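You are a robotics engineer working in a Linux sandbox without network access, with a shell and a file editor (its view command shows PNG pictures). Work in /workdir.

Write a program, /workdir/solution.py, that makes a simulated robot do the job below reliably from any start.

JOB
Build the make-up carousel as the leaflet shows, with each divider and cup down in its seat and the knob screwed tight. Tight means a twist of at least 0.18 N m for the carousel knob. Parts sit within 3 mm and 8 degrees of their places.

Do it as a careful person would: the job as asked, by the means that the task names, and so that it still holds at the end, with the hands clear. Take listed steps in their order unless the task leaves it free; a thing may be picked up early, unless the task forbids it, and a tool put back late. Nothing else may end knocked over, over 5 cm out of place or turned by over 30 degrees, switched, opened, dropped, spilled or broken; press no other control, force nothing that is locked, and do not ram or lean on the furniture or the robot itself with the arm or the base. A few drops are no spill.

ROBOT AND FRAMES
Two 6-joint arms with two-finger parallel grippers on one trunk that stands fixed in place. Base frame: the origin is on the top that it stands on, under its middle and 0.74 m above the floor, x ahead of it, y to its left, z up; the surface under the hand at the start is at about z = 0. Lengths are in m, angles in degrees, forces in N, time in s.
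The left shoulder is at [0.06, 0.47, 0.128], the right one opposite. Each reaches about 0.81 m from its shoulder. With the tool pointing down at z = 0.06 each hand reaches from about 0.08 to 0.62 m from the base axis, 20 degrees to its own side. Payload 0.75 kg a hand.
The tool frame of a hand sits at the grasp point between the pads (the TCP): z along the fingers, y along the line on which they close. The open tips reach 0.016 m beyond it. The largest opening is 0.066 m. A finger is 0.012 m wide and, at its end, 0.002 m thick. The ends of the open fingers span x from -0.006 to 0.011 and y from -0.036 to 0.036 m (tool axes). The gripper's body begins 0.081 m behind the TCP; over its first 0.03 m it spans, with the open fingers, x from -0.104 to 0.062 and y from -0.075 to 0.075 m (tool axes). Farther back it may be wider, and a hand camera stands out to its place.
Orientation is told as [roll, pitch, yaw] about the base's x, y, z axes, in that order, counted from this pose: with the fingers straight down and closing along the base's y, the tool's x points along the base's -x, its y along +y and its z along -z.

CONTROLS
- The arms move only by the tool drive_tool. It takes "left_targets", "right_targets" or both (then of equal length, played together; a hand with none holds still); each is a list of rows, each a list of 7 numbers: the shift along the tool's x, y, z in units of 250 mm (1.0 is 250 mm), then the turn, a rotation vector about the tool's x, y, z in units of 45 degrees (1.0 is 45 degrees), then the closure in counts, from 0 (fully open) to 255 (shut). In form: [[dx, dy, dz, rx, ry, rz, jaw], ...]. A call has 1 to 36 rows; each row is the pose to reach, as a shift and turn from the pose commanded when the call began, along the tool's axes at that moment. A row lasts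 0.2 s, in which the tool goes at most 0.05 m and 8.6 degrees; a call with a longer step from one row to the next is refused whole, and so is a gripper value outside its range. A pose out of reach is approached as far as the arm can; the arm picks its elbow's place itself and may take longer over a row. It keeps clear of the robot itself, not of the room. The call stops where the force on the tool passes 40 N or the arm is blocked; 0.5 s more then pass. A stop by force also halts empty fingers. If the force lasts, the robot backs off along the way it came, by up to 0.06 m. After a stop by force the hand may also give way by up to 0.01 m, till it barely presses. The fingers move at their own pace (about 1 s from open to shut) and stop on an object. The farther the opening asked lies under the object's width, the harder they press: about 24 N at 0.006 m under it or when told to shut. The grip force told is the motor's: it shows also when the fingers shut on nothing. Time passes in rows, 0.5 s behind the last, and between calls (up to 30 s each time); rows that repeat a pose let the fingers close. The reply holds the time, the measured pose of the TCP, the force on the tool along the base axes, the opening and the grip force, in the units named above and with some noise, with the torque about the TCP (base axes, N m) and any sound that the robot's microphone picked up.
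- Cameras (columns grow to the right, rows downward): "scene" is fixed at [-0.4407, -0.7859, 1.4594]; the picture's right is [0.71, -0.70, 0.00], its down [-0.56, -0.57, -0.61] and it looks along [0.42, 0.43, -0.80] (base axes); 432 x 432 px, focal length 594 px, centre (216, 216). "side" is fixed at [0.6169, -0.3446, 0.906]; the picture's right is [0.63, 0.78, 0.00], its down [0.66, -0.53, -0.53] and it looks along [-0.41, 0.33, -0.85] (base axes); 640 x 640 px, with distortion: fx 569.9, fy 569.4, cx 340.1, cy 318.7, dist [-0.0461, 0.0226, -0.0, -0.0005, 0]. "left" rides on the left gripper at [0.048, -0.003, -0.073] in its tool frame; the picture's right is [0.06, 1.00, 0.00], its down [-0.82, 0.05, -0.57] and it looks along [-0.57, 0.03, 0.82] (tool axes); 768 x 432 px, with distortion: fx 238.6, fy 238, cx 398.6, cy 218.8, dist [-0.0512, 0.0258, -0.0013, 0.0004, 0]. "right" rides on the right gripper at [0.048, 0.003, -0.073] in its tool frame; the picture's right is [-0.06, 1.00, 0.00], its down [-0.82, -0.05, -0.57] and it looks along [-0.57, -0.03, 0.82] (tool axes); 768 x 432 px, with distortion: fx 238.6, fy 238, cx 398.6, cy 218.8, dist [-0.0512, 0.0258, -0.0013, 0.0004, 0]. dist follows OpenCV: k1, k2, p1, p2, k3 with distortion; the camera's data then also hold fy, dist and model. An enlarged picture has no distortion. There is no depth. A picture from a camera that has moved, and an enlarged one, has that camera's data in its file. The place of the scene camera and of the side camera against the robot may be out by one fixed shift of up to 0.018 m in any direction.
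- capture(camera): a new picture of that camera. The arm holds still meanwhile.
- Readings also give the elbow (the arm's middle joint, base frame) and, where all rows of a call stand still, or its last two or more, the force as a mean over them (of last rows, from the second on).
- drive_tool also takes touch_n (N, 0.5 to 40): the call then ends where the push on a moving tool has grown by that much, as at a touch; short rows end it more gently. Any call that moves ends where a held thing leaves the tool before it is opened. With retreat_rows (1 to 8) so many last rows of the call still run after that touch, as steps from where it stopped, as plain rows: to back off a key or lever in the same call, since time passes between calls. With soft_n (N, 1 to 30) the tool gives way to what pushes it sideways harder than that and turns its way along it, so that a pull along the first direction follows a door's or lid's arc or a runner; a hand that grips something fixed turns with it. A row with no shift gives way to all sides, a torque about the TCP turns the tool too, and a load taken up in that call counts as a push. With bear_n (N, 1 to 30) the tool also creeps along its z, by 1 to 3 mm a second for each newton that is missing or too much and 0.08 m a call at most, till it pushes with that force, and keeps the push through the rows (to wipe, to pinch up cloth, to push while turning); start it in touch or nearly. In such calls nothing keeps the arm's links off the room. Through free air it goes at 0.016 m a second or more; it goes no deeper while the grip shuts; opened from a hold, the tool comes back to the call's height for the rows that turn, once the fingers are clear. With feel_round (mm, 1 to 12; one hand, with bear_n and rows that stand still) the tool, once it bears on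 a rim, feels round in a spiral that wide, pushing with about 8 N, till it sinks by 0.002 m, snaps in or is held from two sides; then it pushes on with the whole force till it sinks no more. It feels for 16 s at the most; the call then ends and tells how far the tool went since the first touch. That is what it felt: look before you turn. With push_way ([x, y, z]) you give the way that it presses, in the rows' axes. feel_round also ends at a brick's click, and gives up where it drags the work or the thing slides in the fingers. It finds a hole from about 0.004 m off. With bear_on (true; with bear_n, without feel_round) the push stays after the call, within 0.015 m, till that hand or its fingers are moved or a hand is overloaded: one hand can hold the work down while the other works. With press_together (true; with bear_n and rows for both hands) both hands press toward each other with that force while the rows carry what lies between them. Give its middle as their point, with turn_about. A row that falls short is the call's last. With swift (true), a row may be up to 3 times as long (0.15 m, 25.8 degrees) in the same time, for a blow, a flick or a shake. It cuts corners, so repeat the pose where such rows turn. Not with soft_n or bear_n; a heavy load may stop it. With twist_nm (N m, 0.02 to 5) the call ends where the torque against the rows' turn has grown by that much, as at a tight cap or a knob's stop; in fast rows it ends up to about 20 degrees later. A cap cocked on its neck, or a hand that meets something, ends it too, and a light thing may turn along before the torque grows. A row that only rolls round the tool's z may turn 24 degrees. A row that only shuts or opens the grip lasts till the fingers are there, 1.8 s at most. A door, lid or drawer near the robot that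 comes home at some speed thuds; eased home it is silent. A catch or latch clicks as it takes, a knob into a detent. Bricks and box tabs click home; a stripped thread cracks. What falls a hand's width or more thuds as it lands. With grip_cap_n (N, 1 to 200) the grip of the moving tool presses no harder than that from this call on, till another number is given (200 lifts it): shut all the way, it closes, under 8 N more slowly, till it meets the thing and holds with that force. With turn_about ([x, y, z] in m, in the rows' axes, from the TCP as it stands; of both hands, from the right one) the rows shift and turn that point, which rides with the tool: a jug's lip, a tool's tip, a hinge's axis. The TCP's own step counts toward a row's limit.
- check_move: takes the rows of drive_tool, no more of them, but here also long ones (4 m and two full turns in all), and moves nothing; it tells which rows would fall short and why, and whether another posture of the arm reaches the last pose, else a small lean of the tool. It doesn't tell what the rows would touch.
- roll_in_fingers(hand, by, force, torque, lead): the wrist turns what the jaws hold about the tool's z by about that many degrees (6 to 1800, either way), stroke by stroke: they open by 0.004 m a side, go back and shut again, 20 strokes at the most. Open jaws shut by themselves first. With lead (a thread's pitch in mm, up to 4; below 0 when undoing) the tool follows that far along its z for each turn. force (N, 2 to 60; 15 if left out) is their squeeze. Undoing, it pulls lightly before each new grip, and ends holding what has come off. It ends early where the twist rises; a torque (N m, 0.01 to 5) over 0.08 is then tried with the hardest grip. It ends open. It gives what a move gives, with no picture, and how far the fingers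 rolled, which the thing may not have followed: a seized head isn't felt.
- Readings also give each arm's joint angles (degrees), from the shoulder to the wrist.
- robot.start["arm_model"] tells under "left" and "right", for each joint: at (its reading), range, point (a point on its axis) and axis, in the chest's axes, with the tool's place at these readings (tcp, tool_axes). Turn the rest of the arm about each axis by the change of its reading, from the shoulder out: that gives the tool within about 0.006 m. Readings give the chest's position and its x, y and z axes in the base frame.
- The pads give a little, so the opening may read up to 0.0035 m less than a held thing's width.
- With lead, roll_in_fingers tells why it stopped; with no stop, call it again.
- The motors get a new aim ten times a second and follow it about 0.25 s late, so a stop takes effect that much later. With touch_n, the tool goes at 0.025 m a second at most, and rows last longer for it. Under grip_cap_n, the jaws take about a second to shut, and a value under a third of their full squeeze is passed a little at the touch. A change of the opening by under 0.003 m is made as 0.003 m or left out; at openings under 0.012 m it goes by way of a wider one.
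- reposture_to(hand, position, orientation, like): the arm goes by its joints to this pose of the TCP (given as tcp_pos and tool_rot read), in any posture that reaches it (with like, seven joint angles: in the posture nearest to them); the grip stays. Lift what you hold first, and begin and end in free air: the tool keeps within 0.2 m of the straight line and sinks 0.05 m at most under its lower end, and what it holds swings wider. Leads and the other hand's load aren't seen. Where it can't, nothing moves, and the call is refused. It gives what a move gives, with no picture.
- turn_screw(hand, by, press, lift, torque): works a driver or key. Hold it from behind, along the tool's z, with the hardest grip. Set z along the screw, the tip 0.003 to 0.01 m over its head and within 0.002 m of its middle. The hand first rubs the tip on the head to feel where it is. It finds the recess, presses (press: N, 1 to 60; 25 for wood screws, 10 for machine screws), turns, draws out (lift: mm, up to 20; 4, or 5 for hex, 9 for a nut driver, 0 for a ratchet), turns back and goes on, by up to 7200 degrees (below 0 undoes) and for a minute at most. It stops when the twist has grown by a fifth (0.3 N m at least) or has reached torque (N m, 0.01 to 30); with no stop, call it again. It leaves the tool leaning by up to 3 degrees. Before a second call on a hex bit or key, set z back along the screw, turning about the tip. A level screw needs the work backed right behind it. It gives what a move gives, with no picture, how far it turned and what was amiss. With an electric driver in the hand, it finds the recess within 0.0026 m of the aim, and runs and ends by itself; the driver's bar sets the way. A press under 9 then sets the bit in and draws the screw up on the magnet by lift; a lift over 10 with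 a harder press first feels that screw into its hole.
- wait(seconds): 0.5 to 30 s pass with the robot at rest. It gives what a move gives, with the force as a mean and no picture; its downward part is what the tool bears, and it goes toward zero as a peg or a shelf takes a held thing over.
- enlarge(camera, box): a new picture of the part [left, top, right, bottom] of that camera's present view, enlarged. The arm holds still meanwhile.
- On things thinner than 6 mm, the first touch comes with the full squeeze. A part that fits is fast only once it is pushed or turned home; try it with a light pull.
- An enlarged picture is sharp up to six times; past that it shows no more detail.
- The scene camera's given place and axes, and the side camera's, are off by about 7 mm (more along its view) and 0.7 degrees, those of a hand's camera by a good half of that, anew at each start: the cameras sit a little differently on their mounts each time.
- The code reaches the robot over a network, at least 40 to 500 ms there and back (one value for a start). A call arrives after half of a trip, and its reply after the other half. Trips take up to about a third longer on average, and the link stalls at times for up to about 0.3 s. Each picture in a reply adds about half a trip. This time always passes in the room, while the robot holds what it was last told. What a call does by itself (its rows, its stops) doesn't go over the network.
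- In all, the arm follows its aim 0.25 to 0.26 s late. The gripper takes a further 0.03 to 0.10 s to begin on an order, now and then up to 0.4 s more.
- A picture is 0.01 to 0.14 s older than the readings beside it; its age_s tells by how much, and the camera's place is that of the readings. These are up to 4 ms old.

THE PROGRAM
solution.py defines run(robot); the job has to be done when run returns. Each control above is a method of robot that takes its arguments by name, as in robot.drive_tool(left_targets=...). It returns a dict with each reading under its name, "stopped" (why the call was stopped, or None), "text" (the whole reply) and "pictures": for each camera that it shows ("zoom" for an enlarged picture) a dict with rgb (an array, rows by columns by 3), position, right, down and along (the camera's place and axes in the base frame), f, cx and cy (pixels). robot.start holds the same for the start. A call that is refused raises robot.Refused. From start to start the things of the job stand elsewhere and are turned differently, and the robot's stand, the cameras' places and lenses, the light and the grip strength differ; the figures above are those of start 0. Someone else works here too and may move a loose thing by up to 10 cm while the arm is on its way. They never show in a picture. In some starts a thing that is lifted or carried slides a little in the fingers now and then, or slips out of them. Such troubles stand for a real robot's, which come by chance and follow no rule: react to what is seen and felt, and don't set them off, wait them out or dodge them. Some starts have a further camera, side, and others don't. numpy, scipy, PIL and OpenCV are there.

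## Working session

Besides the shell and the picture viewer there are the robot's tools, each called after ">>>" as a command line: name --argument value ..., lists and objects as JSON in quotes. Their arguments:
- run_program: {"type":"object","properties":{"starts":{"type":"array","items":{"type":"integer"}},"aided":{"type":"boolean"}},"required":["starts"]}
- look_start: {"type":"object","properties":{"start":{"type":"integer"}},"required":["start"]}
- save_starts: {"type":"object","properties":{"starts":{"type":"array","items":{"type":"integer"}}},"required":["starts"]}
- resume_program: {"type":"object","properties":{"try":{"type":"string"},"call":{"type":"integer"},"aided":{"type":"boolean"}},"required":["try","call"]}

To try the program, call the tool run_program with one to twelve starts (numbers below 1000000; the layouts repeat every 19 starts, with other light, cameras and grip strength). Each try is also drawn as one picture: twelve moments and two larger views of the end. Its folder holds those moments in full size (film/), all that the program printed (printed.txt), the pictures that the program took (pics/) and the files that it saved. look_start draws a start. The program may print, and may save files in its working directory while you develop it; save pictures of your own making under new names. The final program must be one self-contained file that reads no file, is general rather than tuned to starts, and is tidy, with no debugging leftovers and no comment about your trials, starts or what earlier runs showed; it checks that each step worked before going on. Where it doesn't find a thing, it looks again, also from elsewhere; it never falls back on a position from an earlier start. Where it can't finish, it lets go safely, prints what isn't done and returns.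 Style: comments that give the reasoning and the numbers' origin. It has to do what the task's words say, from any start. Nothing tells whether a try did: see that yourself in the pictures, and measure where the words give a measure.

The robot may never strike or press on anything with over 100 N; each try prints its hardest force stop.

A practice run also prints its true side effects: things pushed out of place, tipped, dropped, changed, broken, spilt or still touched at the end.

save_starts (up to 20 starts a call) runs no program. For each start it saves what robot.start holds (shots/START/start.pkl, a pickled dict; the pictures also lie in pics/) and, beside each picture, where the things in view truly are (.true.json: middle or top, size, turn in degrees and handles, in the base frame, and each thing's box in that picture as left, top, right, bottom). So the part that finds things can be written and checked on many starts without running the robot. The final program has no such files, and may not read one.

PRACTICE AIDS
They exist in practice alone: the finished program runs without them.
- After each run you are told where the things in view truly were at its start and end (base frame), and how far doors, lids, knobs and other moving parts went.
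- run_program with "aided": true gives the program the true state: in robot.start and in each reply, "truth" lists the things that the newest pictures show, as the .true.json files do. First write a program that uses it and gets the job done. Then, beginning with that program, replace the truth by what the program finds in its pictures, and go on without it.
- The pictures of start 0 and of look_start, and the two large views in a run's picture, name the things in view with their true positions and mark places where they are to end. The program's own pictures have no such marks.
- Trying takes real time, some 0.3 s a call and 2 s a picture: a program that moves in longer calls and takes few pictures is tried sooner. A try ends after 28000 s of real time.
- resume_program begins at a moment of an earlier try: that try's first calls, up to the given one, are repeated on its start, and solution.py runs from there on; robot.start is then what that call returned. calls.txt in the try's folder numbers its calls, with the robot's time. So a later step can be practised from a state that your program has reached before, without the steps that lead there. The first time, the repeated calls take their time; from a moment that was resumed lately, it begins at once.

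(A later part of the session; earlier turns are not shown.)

>>> run_program --starts '[131,132,133,134,135,136,137,139,146,165,184,203]' --aided true

```text
start 131: the program ran to its end; ended at 2503 s after 1387 calls; force stops 0; side effects: none; picture: runs/051_start131/film.png
truly, at the start (base frame, m): carousel foot middle [0.277, 0.035, 0.026], turned -92.0 degrees; glide ring middle [0.226, 0.186, 0.011], turned -95.0 degrees; turntable tray middle [0.359, 0.238, 0.079], turned 174.0 degrees; carousel divider middle [0.192, 0.375, 0.035], turned 0.0 degrees; carousel divider middle [0.192, 0.325, 0.035], turned 0.0 degrees; carousel divider middle [0.192, 0.275, 0.035], turned 0.0 degrees; carousel divider middle [0.192, 0.225, 0.035], turned 0.0 degrees; carousel sleeve middle [0.243, -0.328, 0.023], turned -30.0 degrees; cup tray middle [0.358, -0.257, 0.016], turned -90.0 degrees; brush cup middle [0.166, -0.08, 0.029], turned 160.0 degrees; brush cup middle [0.18, -0.171, 0.029], turned -90.0 degrees; brush cup middle [0.198, -0.256, 0.029], turned -74.0 degrees; brush cup middle [0.154, -0.338, 0.029], turned 106.0 degrees; carousel sleeve middle [0.3, -0.153, 0.023], turned -18.0 degrees; ring dish middle [0.392, 0.08, 0.008], turned 93.0 degrees; carousel knob middle [0.36, -0.124, 0.022], turned 89.0 degrees
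truly, at the end (base frame, m): carousel foot middle [0.278, 0.035, 0.026], turned -92.0 degrees; glide ring middle [0.278, 0.036, 0.021], turned -74.0 degrees; turntable tray middle [0.278, 0.036, 0.098], turned -165.0 degrees; carousel divider middle [0.265, 0.085, 0.057], turned 105.0 degrees; carousel divider middle [0.326, 0.048, 0.057], turned 15.0 degrees; carousel divider middle [0.23, 0.023, 0.057], turned 15.0 degrees; carousel divider middle [0.29, -0.012, 0.057], turned 105.0 degrees; carousel sleeve middle [0.278, 0.036, 0.072], turned 105.0 degrees; cup tray middle [0.278, 0.036, 0.099], turned -75.0 degrees; brush cup middle [0.252, -0.007, 0.115], turned 172.0 degrees; brush cup middle [0.302, 0.079, 0.115], turned -91.0 degrees; brush cup middle [0.321, 0.011, 0.115], turned -32.0 degrees; brush cup middle [0.235, 0.061, 0.115], turned 0.0 degrees; carousel sleeve middle [0.278, 0.036, 0.126], turned 14.0 degrees; ring dish middle [0.278, 0.036, 0.151], turned 106.0 degrees; carousel knob middle [0.278, 0.036, 0.174], turned 12.0 degrees

start 132: the program ran to its end; ended at 2846 s after 1468 calls; force stops 0; side effects: none; picture: runs/051_start132/film.png
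truly, at the start (base frame, m): carousel foot middle [0.274, 0.032, 0.026], turned -90.0 degrees; glide ring middle [0.161, 0.165, 0.011], turned -147.0 degrees; turntable tray middle [0.345, 0.234, 0.079], turned 82.0 degrees; carousel divider middle [0.185, 0.375, 0.035], turned 3.0 degrees; carousel divider middle [0.187, 0.325, 0.035], turned 3.0 degrees; carousel divider middle [0.19, 0.275, 0.035], turned 3.0 degrees; carousel divider middle [0.193, 0.226, 0.035], turned 3.0 degrees; carousel sleeve middle [0.239, -0.081, 0.023], turned -81.0 degrees; cup tray middle [0.358, -0.257, 0.016], turned -90.0 degrees; brush cup middle [0.163, -0.08, 0.029], turned 25.0 degrees; brush cup middle [0.18, -0.171, 0.029], turned -90.0 degrees; brush cup middle [0.192, -0.245, 0.029], turned 171.0 degrees; brush cup middle [0.128, -0.328, 0.026], turned -63.0 degrees; carousel sleeve middle [0.24, -0.254, 0.023], turned 80.0 degrees; ring dish middle [0.352, -0.093, 0.014], turned 169.0 degrees; carousel knob middle [0.414, 0.068, 0.016], turned -119.0 degrees
truly, at the end (base frame, m): carousel foot middle [0.303, 0.022, 0.026], turned -91.0 degrees; glide ring middle [0.303, 0.023, 0.021], turned -162.0 degrees; turntable tray middle [0.304, 0.023, 0.098], turned 104.0 degrees; carousel divider middle [0.291, 0.071, 0.057], turned 104.0 degrees; carousel divider middle [0.351, 0.035, 0.057], turned 14.0 degrees; carousel divider middle [0.256, 0.011, 0.057], turned 14.0 degrees; carousel divider middle [0.315, -0.024, 0.057], turned 104.0 degrees; carousel sleeve middle [0.304, 0.023, 0.072], turned 13.0 degrees; cup tray middle [0.304, 0.023, 0.099], turned -77.0 degrees; brush cup middle [0.277, -0.019, 0.115], turned 37.0 degrees; brush cup middle [0.346, -0.004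, 0.115], turned -48.0 degrees; brush cup middle [0.331, 0.065, 0.115], turned -179.0 degrees; brush cup middle [0.261, 0.05, 0.115], turned -139.0 degrees; carousel sleeve middle [0.304, 0.023, 0.126], turned -167.0 degrees; ring dish middle [0.304, 0.023, 0.151], turned -164.0 degrees; carousel knob middle [0.304, 0.023, 0.174], turned -100.0 degrees

start 133: the program ran to its end; ended at 1967 s after 1203 calls; force stops 0; side effects: none; picture: runs/051_start133/film.png
truly, at the start (base frame, m): carousel foot middle [0.33, 0.024, 0.026], turned -95.0 degrees; glide ring middle [0.259, 0.141, 0.011], turned -18.0 degrees; turntable tray middle [0.391, 0.271, 0.079], turned -87.0 degrees; carousel divider middle [0.231, 0.374, 0.035], turned 3.0 degrees; carousel divider middle [0.233, 0.324, 0.035], turned 3.0 degrees; carousel divider middle [0.235, 0.274, 0.035], turned 3.0 degrees; carousel divider middle [0.237, 0.224, 0.035], turned 3.0 degrees; carousel sleeve middle [0.275, -0.087, 0.023], turned -70.0 degrees; cup tray middle [0.408, -0.257, 0.016], turned -90.0 degrees; brush cup middle [0.181, -0.156, 0.027], turned 139.0 degrees; brush cup middle [0.258, -0.153, 0.029], turned -70.0 degrees; brush cup middle [0.221, -0.249, 0.029], turned 170.0 degrees; brush cup middle [0.225, -0.376, 0.023], turned 96.0 degrees; carousel sleeve middle [0.422, -0.15, 0.023], turned 131.0 degrees; ring dish middle [0.471, -0.063, 0.013], turned -179.0 degrees; carousel knob middle [0.482, 0.049, 0.016], turned 162.0 degrees
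truly, at the end (base frame, m): carousel foot middle [0.33, 0.024, 0.026], turned -95.0 degrees; glide ring middle [0.33, 0.024, 0.021], turned -40.0 degrees; turntable tray middle [0.33, 0.024, 0.098], turned -86.0 degrees; carousel divider middle [0.28, 0.021, 0.057], turned 4.0 degrees; carousel divider middle [0.38, 0.027, 0.057], turned -176.0 degrees; carousel divider middle [0.327, 0.074, 0.057], turned -86.0 degrees; carousel divider middle [0.333, -0.025, 0.057], turned 94.0 degrees; carousel sleeve middle [0.33, 0.024, 0.072], turned 3.0 degrees; cup tray middle [0.33, 0.024, 0.099], turned -87.0 degrees; brush cup middle [0.293, 0.058, 0.115], turned -21.0 degrees; brush cup middle [0.297, -0.013, 0.115], turned -69.0 degrees; brush cup middle [0.367, -0.009, 0.115], turned -160.0 degrees; brush cup middle [0.363, 0.061, 0.115], turned 53.0 degrees; carousel sleeve middle [0.33, 0.024, 0.126], turned -176.0 degrees; ring dish middle [0.472, -0.004, 0.008], turned -175.0 degrees; carousel knob middle [0.134, 0.156, 0.016], turned 61.0 degrees
Stopped because no way to grip a dish. Still to do: seat a dish, seat a knob, tighten the knob, see that the dividers are upright.

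start 134: the program ran to its end; ended at 2231 s after 1447 calls; force stops 0; side effects: none; picture: runs/051_start134/film.png
truly, at the start (base frame, m): carousel foot middle [0.255, 0.072, 0.026], turned -95.0 degrees; glide ring middle [0.262, 0.192, 0.011], turned -170.0 degrees; turntable tray middle [0.395, 0.351, 0.079], turned -81.0 degrees; carousel divider middle [0.228, 0.421, 0.035], turned 3.0 degrees; carousel divider middle [0.23, 0.371, 0.035], turned 3.0 degrees; carousel divider middle [0.232, 0.321, 0.035], turned 3.0 degrees; carousel divider middle [0.235, 0.271, 0.035], turned 3.0 degrees; carousel sleeve middle [0.321, -0.039, 0.023], turned -14.0 degrees; cup tray middle [0.408, -0.207, 0.016], turned -90.0 degrees; brush cup middle [0.252, -0.053, 0.029], turned 28.0 degrees; brush cup middle [0.23, -0.121, 0.029], turned -90.0 degrees; brush cup middle [0.276, -0.184, 0.029], turned 177.0 degrees; brush cup middle [0.2, -0.289, 0.029], turned -4.0 degrees; carousel sleeve middle [0.224, -0.178, 0.023], turned -111.0 degrees; ring dish middle [0.388, -0.002, 0.012], turned 102.0 degrees; carousel knob middle [0.427, -0.094, 0.022], turned 33.0 degrees
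truly, at the end (base frame, m): carousel foot middle [0.255, 0.073, 0.026], turned -95.0 degrees; glide ring middle [0.256, 0.072, 0.021], turned 111.0 degrees; turntable tray middle [0.256, 0.073, 0.098], turned -85.0 degrees; carousel divider middle [0.251, 0.123, 0.057], turned 96.0 degrees; carousel divider middle [0.205, 0.069, 0.057], turned 5.0 degrees; carousel divider middle [0.26, 0.024, 0.057], turned 95.0 degrees; carousel divider middle [0.305, 0.078, 0.057], turned -175.0 degrees; carousel sleeve middle [0.255, 0.073, 0.072], turned 95.0 degrees; cup tray middle [0.256, 0.073, 0.099], turned -85.0 degrees; brush cup middle [0.224, 0.035, 0.115], turned 33.0 degrees; brush cup middle [0.217, 0.104, 0.115], turned -82.0 degrees; brush cup middle [0.294, 0.042, 0.115], turned -148.0 degrees; brush cup middle [0.288, 0.112, 0.115], turned 16.0 degrees; carousel sleeve middle [0.256, 0.073, 0.126], turned -85.0 degrees; ring dish middle [0.256, 0.073, 0.151], turned 4.0 degrees; carousel knob middle [0.256, 0.073, 0.174], turned -56.0 degrees

start 135: the program ran to its end; ended at 2841 s after 1430 calls; force stops 0; side effects: none; picture: runs/051_start135/film.png
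truly, at the start (base frame, m): carousel foot middle [0.252, 0.037, 0.026], turned -83.0 degrees; glide ring middle [0.192, 0.165, 0.011], turned -90.0 degrees; turntable tray middle [0.347, 0.265, 0.079], turned -90.0 degrees; carousel divider middle [0.192, 0.375, 0.035], turned 0.0 degrees; carousel divider middle [0.192, 0.325, 0.035], turned 0.0 degrees; carousel divider middle [0.192, 0.275, 0.035], turned 0.0 degrees; carousel divider middle [0.192, 0.225, 0.035], turned 0.0 degrees; carousel sleeve middle [0.194, -0.071, 0.023], turned 76.0 degrees; cup tray middle [0.358, -0.257, 0.016], turned -90.0 degrees; brush cup middle [0.206, -0.117, 0.029], turned -173.0 degrees; brush cup middle [0.218, -0.177, 0.029], turned 12.0 degrees; brush cup middle [0.18, -0.239, 0.029], turned -90.0 degrees; brush cup middle [0.085, -0.304, 0.023], turned -105.0 degrees; carousel sleeve middle [0.236, -0.264, 0.023], turned -77.0 degrees; ring dish middle [0.408, -0.023, 0.008], turned -5.0 degrees; carousel knob middle [0.406, -0.148, 0.022], turned -32.0 degrees
truly, at the end (base frame, m): carousel foot middle [0.253, 0.039, 0.026], turned -84.0 degrees; glide ring middle [0.253, 0.039, 0.021], turned -40.0 degrees; turntable tray middle [0.253, 0.039, 0.098], turned -72.0 degrees; carousel divider middle [0.237, 0.087, 0.057], turned 109.0 degrees; carousel divider middle [0.3, 0.054, 0.057], turned 18.0 degrees; carousel divider middle [0.206, 0.024, 0.057], turned 19.0 degrees; carousel divider middle [0.268, -0.008, 0.057], turned 108.0 degrees; carousel sleeve middle [0.253, 0.039, 0.126], turned 107.0 degrees; cup tray middle [0.253, 0.039, 0.099], turned -74.0 degrees; brush cup middle [0.21, 0.063, 0.115], turned -152.0 degrees; brush cup middle [0.229, -0.005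, 0.115], turned 46.0 degrees; brush cup middle [0.297, 0.015, 0.115], turned -31.0 degrees; brush cup middle [0.277, 0.082, 0.115], turned 32.0 degrees; carousel sleeve middle [0.253, 0.039, 0.072], turned 107.0 degrees; ring dish middle [0.253, 0.039, 0.151], turned 19.0 degrees; carousel knob middle [0.253, 0.039, 0.174], turned 4.0 degrees

start 136: the program ran to its end; ended at 2420 s after 1402 calls; force stops 0; side effects: none; picture: runs/051_start136/film.png
truly, at the start (base frame, m): carousel foot middle [0.257, 0.038, 0.026], turned -93.0 degrees; glide ring middle [0.218, 0.16, 0.011], turned -63.0 degrees; turntable tray middle [0.358, 0.288, 0.079], turned 3.0 degrees; carousel divider middle [0.192, 0.375, 0.035], turned 0.0 degrees; carousel divider middle [0.192, 0.325, 0.035], turned 0.0 degrees; carousel divider middle [0.192, 0.275, 0.035], turned 0.0 degrees; carousel divider middle [0.192, 0.225, 0.035], turned 0.0 degrees; carousel sleeve middle [0.228, -0.314, 0.023], turned 120.0 degrees; cup tray middle [0.349, -0.249, 0.016], turned -88.0 degrees; brush cup middle [0.136, -0.1, 0.029], turned 0.0 degrees; brush cup middle [0.185, -0.169, 0.029], turned 40.0 degrees; brush cup middle [0.245, -0.243, 0.029], turned -1.0 degrees; brush cup middle [0.151, -0.356, 0.026], turned -60.0 degrees; carousel sleeve middle [0.24, -0.171, 0.023], turned -88.0 degrees; ring dish middle [0.347, -0.099, 0.014], turned 30.0 degrees; carousel knob middle [0.374, 0.036, 0.016], turned -128.0 degrees
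truly, at the end (base frame, m): carousel foot middle [0.258, 0.039, 0.026], turned -93.0 degrees; glide ring middle [0.258, 0.039, 0.021], turned -85.0 degrees; turntable tray middle [0.258, 0.04, 0.098], turned 19.0 degrees; carousel divider middle [0.242, 0.086, 0.057], turned 109.0 degrees; carousel divider middle [0.304, 0.055, 0.057], turned 19.0 degrees; carousel divider middle [0.21, 0.023, 0.057], turned 19.0 degrees; carousel divider middle [0.274, -0.007, 0.057], turned 108.0 degrees; carousel sleeve middle [0.258, 0.04, 0.126], turned -162.0 degrees; cup tray middle [0.258, 0.039, 0.099], turned 108.0 degrees; brush cup middle [0.236, -0.005, 0.115], turned 19.0 degrees; brush cup middle [0.303, 0.017, 0.115], turned 92.0 degrees; brush cup middle [0.281, 0.084, 0.115], turned 28.0 degrees; brush cup middle [0.214, 0.062, 0.115], turned -175.0 degrees; carousel sleeve middle [0.258, 0.039, 0.072], turned 18.0 degrees; ring dish middle [0.258, 0.04, 0.151], turned 110.0 degrees; carousel knob middle [0.258, 0.04, 0.174], turned 153.0 degrees

start 137: the program ran to its end; ended at 2667 s after 1481 calls; force stops 0; side effects: none; picture: runs/051_start137/film.png
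truly, at the start (base frame, m): carousel foot middle [0.343, 0.031, 0.026], turned 177.0 degrees; glide ring middle [0.217, 0.123, 0.01], turned -87.0 degrees; turntable tray middle [0.358, 0.246, 0.079], turned 178.0 degrees; carousel divider middle [0.19, 0.371, 0.035], turned 0.0 degrees; carousel divider middle [0.19, 0.321, 0.035], turned 0.0 degrees; carousel divider middle [0.191, 0.271, 0.035], turned 0.0 degrees; carousel divider middle [0.191, 0.221, 0.035], turned 0.0 degrees; carousel sleeve middle [0.253, -0.103, 0.023], turned -89.0 degrees; cup tray middle [0.362, -0.253, 0.016], turned -89.0 degrees; brush cup middle [0.181, -0.102, 0.029], turned -89.0 degrees; brush cup middle [0.182, -0.17, 0.029], turned -89.0 degrees; brush cup middle [0.216, -0.25, 0.029], turned 152.0 degrees; brush cup middle [0.199, -0.321, 0.029], turned 78.0 degrees; carousel sleeve middle [0.23, -0.198, 0.023], turned -121.0 degrees; ring dish middle [0.406, -0.097, 0.014], turned 12.0 degrees; carousel knob middle [0.328, -0.111, 0.022], turned 91.0 degrees
truly, at the end (base frame, m): carousel foot middle [0.343, 0.031, 0.026], turned 177.0 degrees; glide ring middle [0.344, 0.03, 0.021], turned -81.0 degrees; turntable tray middle [0.344, 0.03, 0.098], turned 178.0 degrees; carousel divider middle [0.345, 0.081, 0.057], turned 88.0 degrees; carousel divider middle [0.392, 0.029, 0.057], turned 178.0 degrees; carousel divider middle [0.342, -0.019, 0.057], turned 87.0 degrees; carousel divider middle [0.293, 0.032, 0.057], turned -2.0 degrees; carousel sleeve middle [0.343, 0.03, 0.072], turned -3.0 degrees; cup tray middle [0.344, 0.03, 0.099], turned 1.0 degrees; brush cup middle [0.379, -0.004, 0.115], turned -59.0 degrees; brush cup middle [0.308, -0.006, 0.115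], turned -94.0 degrees; brush cup middle [0.378, 0.066, 0.115], turned 166.0 degrees; brush cup middle [0.307, 0.065, 0.115], turned 121.0 degrees; carousel sleeve middle [0.344, 0.03, 0.126], turned -91.0 degrees; ring dish middle [0.344, 0.03, 0.151], turned -2.0 degrees; carousel knob middle [0.344, 0.03, 0.174], turned -28.0 degrees

start 139: the program ran to its end; ended at 2627 s after 1516 calls; force stops 0; side effects: none; picture: runs/051_start139/film.png
truly, at the start (base frame, m): carousel foot middle [0.315, -0.016, 0.026], turned -92.0 degrees; glide ring middle [0.282, 0.094, 0.011], turned 179.0 degrees; turntable tray middle [0.397, 0.215, 0.079], turned -90.0 degrees; carousel divider middle [0.242, 0.325, 0.035], turned 0.0 degrees; carousel divider middle [0.242, 0.275, 0.035], turned 0.0 degrees; carousel divider middle [0.242, 0.225, 0.035], turned 0.0 degrees; carousel divider middle [0.242, 0.175, 0.035], turned 0.0 degrees; carousel sleeve middle [0.333, -0.185, 0.023], turned 89.0 degrees; cup tray middle [0.408, -0.307, 0.016], turned -90.0 degrees; brush cup middle [0.205, -0.137, 0.029], turned 35.0 degrees; brush cup middle [0.23, -0.221, 0.029], turned -90.0 degrees; brush cup middle [0.281, -0.281, 0.029], turned -17.0 degrees; brush cup middle [0.153, -0.281, 0.023], turned -21.0 degrees; carousel sleeve middle [0.224, -0.316, 0.023], turned 84.0 degrees; ring dish middle [0.44, -0.024, 0.008], turned -48.0 degrees; carousel knob middle [0.44, -0.094, 0.014], turned 38.0 degrees
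truly, at the end (base frame, m): carousel foot middle [0.313, -0.019, 0.026], turned -92.0 degrees; glide ring middle [0.314, -0.019, 0.021], turned -152.0 degrees; turntable tray middle [0.313, -0.019, 0.098], turned 79.0 degrees; carousel divider middle [0.263, -0.01, 0.057], turned -11.0 degrees; carousel divider middle [0.303, -0.069, 0.057], turned 79.0 degrees; carousel divider middle [0.322, 0.03, 0.057], turned -101.0 degrees; carousel divider middle [0.362, -0.028, 0.057], turned 169.0 degrees; carousel sleeve middle [0.313, -0.019, 0.072], turned 169.0 degrees; cup tray middle [0.313, -0.019, 0.099], turned -101.0 degrees; brush cup middle [0.285, 0.022, 0.115], turned 40.0 degrees; brush cup middle [0.354, 0.009, 0.115], turned -102.0 degrees; brush cup middle [0.271, -0.046, 0.115], turned 5.0 degrees; brush cup middle [0.34, -0.06, 0.115], turned -2.0 degrees; carousel sleeve middle [0.313, -0.019, 0.126], turned 79.0 degrees; ring dish middle [0.313, -0.019, 0.151], turned -12.0 degrees; carousel knob middle [0.313, -0.019, 0.174], turned 173.0 degrees

start 146: the program ran to its end; ended at 3038 s after 1661 calls; force stops 0; side effects: none; picture: runs/051_start146/film.png
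truly, at the start (base frame, m): carousel foot middle [0.376, -0.027, 0.026], turned 0.0 degrees; glide ring middle [0.194, 0.094, 0.011], turned -13.0 degrees; turntable tray middle [0.397, 0.215, 0.079], turned -90.0 degrees; carousel divider middle [0.242, 0.325, 0.035], turned 0.0 degrees; carousel divider middle [0.242, 0.275, 0.035], turned 0.0 degrees; carousel divider middle [0.242, 0.225, 0.035], turned 0.0 degrees; carousel divider middle [0.242, 0.175, 0.035], turned 0.0 degrees; carousel sleeve middle [0.276, -0.149, 0.023], turned 54.0 degrees; cup tray middle [0.408, -0.307, 0.016], turned -90.0 degrees; brush cup middle [0.185, -0.108, 0.026], turned 177.0 degrees; brush cup middle [0.23, -0.221, 0.029], turned -90.0 degrees; brush cup middle [0.262, -0.298, 0.029], turned 86.0 degrees; brush cup middle [0.146, -0.303, 0.023], turned -45.0 degrees; carousel sleeve middle [0.294, -0.201, 0.023], turned -171.0 degrees; ring dish middle [0.438, -0.14, 0.014], turned -1.0 degrees; carousel knob middle [0.362, -0.135, 0.022], turned 147.0 degrees
truly, at the end (base frame, m): carousel foot middle [0.381, -0.03, 0.026], turned 0.0 degrees; glide ring middle [0.38, -0.03, 0.021], turned 7.0 degrees; turntable tray middle [0.38, -0.03, 0.098], turned 0.0 degrees; carousel divider middle [0.38, -0.079, 0.057], turned 90.0 degrees; carousel divider middle [0.331, -0.031, 0.057], turned 0.0 degrees; carousel divider middle [0.43, -0.03, 0.057], turned -180.0 degrees; carousel divider middle [0.38, 0.019, 0.057], turned -90.0 degrees; carousel sleeve middle [0.38, -0.03, 0.072], turned -90.0 degrees; cup tray middle [0.38, -0.031, 0.099], turned 90.0 degrees; brush cup middle [0.416, 0.004, 0.115], turned -115.0 degrees; brush cup middle [0.345, 0.005, 0.115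], turned -13.0 degrees; brush cup middle [0.416, -0.065, 0.115], turned 179.0 degrees; brush cup middle [0.344, -0.066, 0.115], turned 91.0 degrees; carousel sleeve middle [0.38, -0.031, 0.126], turned 0.0 degrees; ring dish middle [0.38, -0.031, 0.151], turned 90.0 degrees; carousel knob middle [0.38, -0.03, 0.174], turned 147.0 degrees

start 165: the program ran to its end; ended at 3095 s after 1699 calls; force stops 0; side effects: none; picture: runs/051_start165/film.png
truly, at the start (base frame, m): carousel foot middle [0.376, -0.027, 0.026], turned 0.0 degrees; glide ring middle [0.194, 0.094, 0.011], turned -13.0 degrees; turntable tray middle [0.397, 0.215, 0.079], turned -90.0 degrees; carousel divider middle [0.242, 0.325, 0.035], turned 0.0 degrees; carousel divider middle [0.242, 0.275, 0.035], turned 0.0 degrees; carousel divider middle [0.242, 0.225, 0.035], turned 0.0 degrees; carousel divider middle [0.242, 0.175, 0.035], turned 0.0 degrees; carousel sleeve middle [0.276, -0.149, 0.023], turned 54.0 degrees; cup tray middle [0.408, -0.307, 0.016], turned -90.0 degrees; brush cup middle [0.185, -0.108, 0.026], turned 177.0 degrees; brush cup middle [0.23, -0.221, 0.029], turned -90.0 degrees; brush cup middle [0.262, -0.298, 0.029], turned 86.0 degrees; brush cup middle [0.146, -0.303, 0.023], turned -45.0 degrees; carousel sleeve middle [0.294, -0.201, 0.023], turned -171.0 degrees; ring dish middle [0.438, -0.14, 0.014], turned -1.0 degrees; carousel knob middle [0.362, -0.135, 0.022], turned 147.0 degrees
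truly, at the end (base frame, m): carousel foot middle [0.378, -0.029, 0.026], turned 0.0 degrees; glide ring middle [0.378, -0.028, 0.021], turned -21.0 degrees; turntable tray middle [0.378, -0.029, 0.098], turned -180.0 degrees; carousel divider middle [0.378, 0.023, 0.057], turned -89.0 degrees; carousel divider middle [0.328, -0.03, 0.057], turned 0.0 degrees; carousel divider middle [0.378, -0.078, 0.057], turned 90.0 degrees; carousel divider middle [0.428, -0.029, 0.057], turned -180.0 degrees; carousel sleeve middle [0.378, -0.029, 0.072], turned 90.0 degrees; cup tray middle [0.378, -0.029, 0.099], turned -90.0 degrees; brush cup middle [0.342, -0.064, 0.115], turned 51.0 degrees; brush cup middle [0.413, -0.063, 0.115], turned 167.0 degrees; brush cup middle [0.343, 0.007, 0.115], turned -2.0 degrees; brush cup middle [0.413, 0.007, 0.115], turned -91.0 degrees; carousel sleeve middle [0.378, -0.029, 0.126], turned 180.0 degrees; ring dish middle [0.378, -0.029, 0.151], turned 180.0 degrees; carousel knob middle [0.378, -0.029, 0.174], turned -15.0 degrees

start 184: the program ran to its end; ended at 2975 s after 1592 calls; force stops 0; side effects: none; picture: runs/051_start184/film.png
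truly, at the start (base frame, m): carousel foot middle [0.376, -0.027, 0.026], turned 0.0 degrees; glide ring middle [0.194, 0.094, 0.011], turned -13.0 degrees; turntable tray middle [0.397, 0.215, 0.079], turned -90.0 degrees; carousel divider middle [0.242, 0.325, 0.035], turned 0.0 degrees; carousel divider middle [0.242, 0.275, 0.035], turned 0.0 degrees; carousel divider middle [0.242, 0.225, 0.035], turned 0.0 degrees; carousel divider middle [0.242, 0.175, 0.035], turned 0.0 degrees; carousel sleeve middle [0.276, -0.149, 0.023], turned 54.0 degrees; cup tray middle [0.408, -0.307, 0.016], turned -90.0 degrees; brush cup middle [0.185, -0.108, 0.026], turned 177.0 degrees; brush cup middle [0.23, -0.221, 0.029], turned -90.0 degrees; brush cup middle [0.262, -0.298, 0.029], turned 86.0 degrees; brush cup middle [0.146, -0.303, 0.023], turned -45.0 degrees; carousel sleeve middle [0.294, -0.201, 0.023], turned -171.0 degrees; ring dish middle [0.438, -0.14, 0.014], turned -1.0 degrees; carousel knob middle [0.362, -0.135, 0.022], turned 147.0 degrees
truly, at the end (base frame, m): carousel foot middle [0.379, -0.031, 0.026], turned 0.0 degrees; glide ring middle [0.38, -0.03, 0.021], turned -11.0 degrees; turntable tray middle [0.38, -0.031, 0.098], turned -85.0 degrees; carousel divider middle [0.329, -0.035, 0.057], turned 5.0 degrees; carousel divider middle [0.384, -0.081, 0.057], turned 94.0 degrees; carousel divider middle [0.429, -0.027, 0.057], turned -175.0 degrees; carousel divider middle [0.375, 0.019, 0.057], turned -86.0 degrees; carousel sleeve middle [0.379, -0.031, 0.072], turned -175.0 degrees; cup tray middle [0.379, -0.031, 0.099], turned -85.0 degrees; brush cup middle [0.418, -0.063, 0.115], turned 145.0 degrees; brush cup middle [0.411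, 0.008, 0.115], turned -98.0 degrees; brush cup middle [0.348, -0.07, 0.115], turned 90.0 degrees; brush cup middle [0.341, 0.001, 0.115], turned -99.0 degrees; carousel sleeve middle [0.38, -0.031, 0.126], turned -86.0 degrees; ring dish middle [0.379, -0.031, 0.151], turned 4.0 degrees; carousel knob middle [0.38, -0.031, 0.174], turned 139.0 degrees

start 203: the program ran to its end; ended at 2904 s after 1603 calls; force stops 0; side effects: none; picture: runs/051_start203/film.png
truly, at the start (base frame, m): carousel foot middle [0.376, -0.027, 0.026], turned 0.0 degrees; glide ring middle [0.194, 0.094, 0.011], turned -13.0 degrees; turntable tray middle [0.397, 0.215, 0.079], turned -90.0 degrees; carousel divider middle [0.242, 0.325, 0.035], turned 0.0 degrees; carousel divider middle [0.242, 0.275, 0.035], turned 0.0 degrees; carousel divider middle [0.242, 0.225, 0.035], turned 0.0 degrees; carousel divider middle [0.242, 0.175, 0.035], turned 0.0 degrees; carousel sleeve middle [0.276, -0.149, 0.023], turned 54.0 degrees; cup tray middle [0.408, -0.307, 0.016], turned -90.0 degrees; brush cup middle [0.185, -0.108, 0.026], turned 177.0 degrees; brush cup middle [0.23, -0.221, 0.029], turned -90.0 degrees; brush cup middle [0.262, -0.298, 0.029], turned 86.0 degrees; brush cup middle [0.146, -0.303, 0.023], turned -45.0 degrees; carousel sleeve middle [0.294, -0.201, 0.023], turned -171.0 degrees; ring dish middle [0.438, -0.14, 0.014], turned -1.0 degrees; carousel knob middle [0.362, -0.135, 0.022], turned 147.0 degrees
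truly, at the end (base frame, m): carousel foot middle [0.38, -0.03, 0.026], turned 0.0 degrees; glide ring middle [0.38, -0.03, 0.021], turned -118.0 degrees; turntable tray middle [0.38, -0.03, 0.098], turned -180.0 degrees; carousel divider middle [0.38, 0.02, 0.057], turned -90.0 degrees; carousel divider middle [0.329, -0.031, 0.057], turned 0.0 degrees; carousel divider middle [0.38, -0.079, 0.057], turned 90.0 degrees; carousel divider middle [0.429, -0.03, 0.057], turned -180.0 degrees; carousel sleeve middle [0.38, -0.03, 0.072], turned 92.0 degrees; cup tray middle [0.38, -0.03, 0.099], turned -88.0 degrees; brush cup middle [0.346, -0.067, 0.115], turned 65.0 degrees; brush cup middle [0.417, -0.065, 0.115], turned 167.0 degrees; brush cup middle [0.344, 0.004, 0.115], turned -2.0 degrees; brush cup middle [0.414, 0.006, 0.115], turned -93.0 degrees; carousel sleeve middle [0.38, -0.03, 0.126], turned -179.0 degrees; ring dish middle [0.38, -0.03, 0.151], turned -179.0 degrees; carousel knob middle [0.38, -0.03, 0.174], turned -68.0 degrees
```

```bash
cd /workdir; ls; cat runs/051_start133/dev.log | tail -60; cat runs/051_start133/printed.txt; cat runs/051_start133/truth.txt | tail -40
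```

```text
build.sh
dev
ov.py
pics
runs
shots
solution.py
solution_048.py.txt
src
src_bak_048
src_bak_1510
start0
   match dish 0.80 n=306 d [-0.08  0.19  0.03  0.02 -0.05 -0.21] sd [0.73 0.81 1.31 0.51 0.52 0.7 ]
   search dish 0.81 [468.   1.   8.] lean 0 cov 1.00 col 0.99
   LOSE dish [468.   1.   8.]
!! TROUBLE no way to grip a dish
   jaw 1184 left 66.0 -> 66.0 grip 0.1
   move 1185 left n=4 at [420.1  19.7 197.3] err [-0.54 -0.71 -0.59] F [-7.3, 11.4, -5.4] gap 66.0 
   move 1186 left n=19 at [283.4 101.8 333.5] err [-1.   -0.39 -1.22] F [5.6, -8.1, 5.5] gap 66.0 
-- view 268 left f=696 call 1187 cpu 279
   match cup tray 0.68 n=602 d [ 0.25  0.27  0.15  0.01  0.   -0.01] sd [3.09 3.09 0.51 0.32 0.32 0.32]
   match cup tray 0.68 n=602 d [ 0.25  0.28  0.16  0.01  0.01 -0.01] sd [5.88 5.88 5.03 5.01 5.01 5.01]
   match cup tray 0.68 n=604 d [-0.    0.    0.01 -0.   -0.01  0.02] sd [5.88 5.88 5.03 5.01 5.01 5.01]
   match cup tray 0.68 n=603 d [-0.    0.01  0.01  0.    0.   -0.99] sd [3.25 3.25 1.12 1.05 1.05 1.05]
== mount dish call 1187
   move 1188 left n=13 at [422.9  56.9 210.5] err [-0.3   0.06  1.21] F [-7.0, 8.1, -2.5] gap 66.0 
-- view 269 left f=578 call 1189 cpu 280
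   search dish 0.82 [468.   1.   7.] lean 0 cov 1.00 col 0.99
   move 1190 left n=18 at [432.9  17.3 153.9] err [ 1.16  0.71 -0.48] F [-7.2, 12.0, -4.3] gap 66.0 
-- view 270 left f=485 call 1191 cpu 281
   match dish 0.81 n=307 d [ 0.3   0.21  0.26  0.13 -0.16 -0.19] sd [0.81 0.73 1.3  0.52 0.51 0.68]
   search dish 0.81 [468.   1.   8.] lean 0 cov 1.00 col 0.99
   LOSE dish [468.   1.   8.]
!! TROUBLE no way to grip a dish
   jaw 1192 left 66.0 -> 66.0 grip 0.1
   move 1193 left n=4 at [422.2  19.8 197.6] err [ 1.39 -0.62 -0.25] F [-7.8, 12.6, -4.9] gap 66.0 
   move 1194 left n=19 at [282.9 102.9 333.6] err [-1.7   0.45 -1.15] F [4.9, -7.8, 4.8] gap 66.0 
-- view 271 left f=699 call 1195 cpu 283
   match cup tray 0.68 n=593 d [-0.28 -0.2   0.05 -0.    0.04 -0.01] sd [3.09 3.09 0.51 0.32 0.32 0.31]
   match cup tray 0.68 n=593 d [ 0.   -0.01 -0.02 -0.01  0.01 -0.96] sd [3.25 3.25 1.12 1.05 1.05 1.05]
== mount dish call 1195
   move 1196 left n=13 at [422.   58.5 209.9] err [-1.3   1.65  0.64] F [-7.3, 8.1, -2.8] gap 66.0 
-- view 272 left f=582 call 1197 cpu 284
   search dish 0.81 [468.   1.   7.] lean 0 cov 1.00 col 0.99
   move 1198 left n=18 at [433.4  17.2 154.5] err [1.82 0.61 0.26] F [-8.9, 12.7, -4.0] gap 66.0 
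-- view 273 left f=485 call 1199 cpu 285
   match dish 0.80 n=307 d [ 0.12 -0.03  0.08  0.07 -0.19 -0.14] sd [0.82 0.74 1.3  0.52 0.51 0.69]
   search dish 0.80 [468.   1.   8.] lean 0 cov 1.00 col 0.99
   LOSE dish [468.   1.   7.]
!! TROUBLE no way to grip a dish
   jaw 1200 left 66.0 -> 66.0 grip 0.0
   move 1201 left n=4 at [421.4  19.9 194. ] err [ 0.84 -0.54 -3.71] F [-5.5, 10.2, -5.4] gap 66.0 
   move 1203 left n=38 at [295.3 339.5 260.4] err [-4.73  1.07  0.38] F [3.6, -3.2, 3.2] gap 66.0 
left off [ 1.22 -0.08 -0.3  -2.65  1.44 -3.42] mount [ 0.16  2.54 -1.59  0.11 -0.29 -0.2 ] sd [0.22 0.26 0.24] base [-3.34  5.2  -0.05 -0.14  0.15  0.01]
right off [-0.93  0.03  0.42  3.98 -0.59 -3.28] mount [-1.46 -3.85 -3.44  0.01 -0.04  0.02] sd [0.29 0.3  0.24] base [-0.82 -0.07  1.6   0.09 -0.26 -0.01]
PART foot [326.43  29.98  24.89] lean 0.3 yaw 7
PART turntable [325.51  28.65  97.82] lean 0.2 yaw -176
PART cup tray [325.74  28.2   98.73] lean 0.1 yaw 3
PART cup [358.85  65.02 114.12] lean 0.2 yaw -42
PART cup [362.88  -4.86 114.2 ] lean 0.4 yaw 33
PART cup [292.74  -8.72 114.25] lean 0.2 yaw 3
PART cup [288.42  61.78 114.34] lean 0.1 yaw 19
PART dish
PART knob [128.85 158.95  14.89] lean 0.2 yaw 15
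PART divider [375.25  32.21  56.93] lean 0.6 yaw -176
PART divider [329.14 -21.3   57.07] lean 0.1 yaw 94
PART divider [322.2   78.35  56.35] lean 0.6 yaw -86
PART divider [275.42  24.58  57.16] lean 0.2 yaw 4
PART ring [326.07  29.89  19.99] lean 0.4 yaw -24
PART sleeve [325.65  28.95 125.79] lean 0.3 yaw 94
PART sleeve [325.75  28.76  71.84] lean 0.3 yaw -86
cpu 287
Stopped because no way to grip a dish. Still to do: seat a dish, seat a knob, tighten the knob, see that the dividers are upright.
1054 cup tray [330, 25, 99] tilt 2 yaw -87.0
1054 brush cup [296, -12, 115] tilt 2 yaw -69.0
1054 brush cup [366, -8, 117] tilt 2 yaw -160.0
1079 brush cup [224, -377, 23] tilt 0 yaw 95.0
1080 brush cup [225, -378, 68] tilt 0 yaw 95.0
1082 brush cup [386, -144, 232] tilt 6 yaw 67.0
1083 brush cup [363, 60, 147] tilt 1 yaw 52.0
1084 brush cup [363, 61, 147] tilt 1 yaw 52.0
1087 brush cup [363, 61, 133] tilt 1 yaw 53.0
1088 brush cup [363, 62, 133] tilt 1 yaw 53.0
1089 brush cup [363, 61, 131] tilt 0 yaw 53.0
1091 brush cup [363, 61, 132] tilt 0 yaw 53.0
1092 brush cup [363, 61, 132] tilt 0 yaw 54.0
1096 brush cup [363, 62, 135] tilt 0 yaw 54.0
1097 brush cup [363, 62, 132] tilt 0 yaw 54.0
1098 brush cup [364, 62, 132] tilt 0 yaw 54.0
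1099 brush cup [364, 62, 129] tilt 0 yaw 54.0
1100 brush cup [364, 62, 128] tilt 0 yaw 54.0
1101 brush cup [364, 62, 123] tilt 1 yaw 54.0
1102 brush cup [363, 61, 123] tilt 1 yaw 54.0
1103 brush cup [364, 61, 123] tilt 1 yaw 53.0
1104 brush cup [364, 61, 122] tilt 1 yaw 53.0
1105 brush cup [364, 61, 121] tilt 1 yaw 53.0
1106 cup tray [330, 24, 99] tilt 0 yaw -88.0
1106 brush cup [297, -12, 115] tilt 0 yaw -70.0
1106 brush cup [367, -9, 115] tilt 0 yaw -161.0
1106 brush cup [364, 61, 120] tilt 1 yaw 53.0
1107 brush cup [293, 59, 115] tilt 0 yaw -22.0
1107 brush cup [364, 61, 115] tilt 1 yaw 53.0
1108 brush cup [363, 62, 116] tilt 0 yaw 53.0
1109 brush cup [364, 61, 116] tilt 0 yaw 52.0
1112 cup tray [330, 24, 99] tilt 1 yaw -87.0
1112 brush cup [293, 59, 115] tilt 1 yaw -21.0
1112 brush cup [297, -12, 116] tilt 1 yaw -69.0
1112 brush cup [367, -9, 115] tilt 1 yaw -160.0
1112 brush cup [363, 61, 115] tilt 0 yaw 53.0
1114 brush cup [363, 61, 115] tilt 1 yaw 53.0
1115 brush cup [293, 58, 115] tilt 1 yaw -21.0
1115 brush cup [297, -13, 116] tilt 1 yaw -69.0
1123 ring dish [472, -4, 8] tilt 0 yaw -175.0
```

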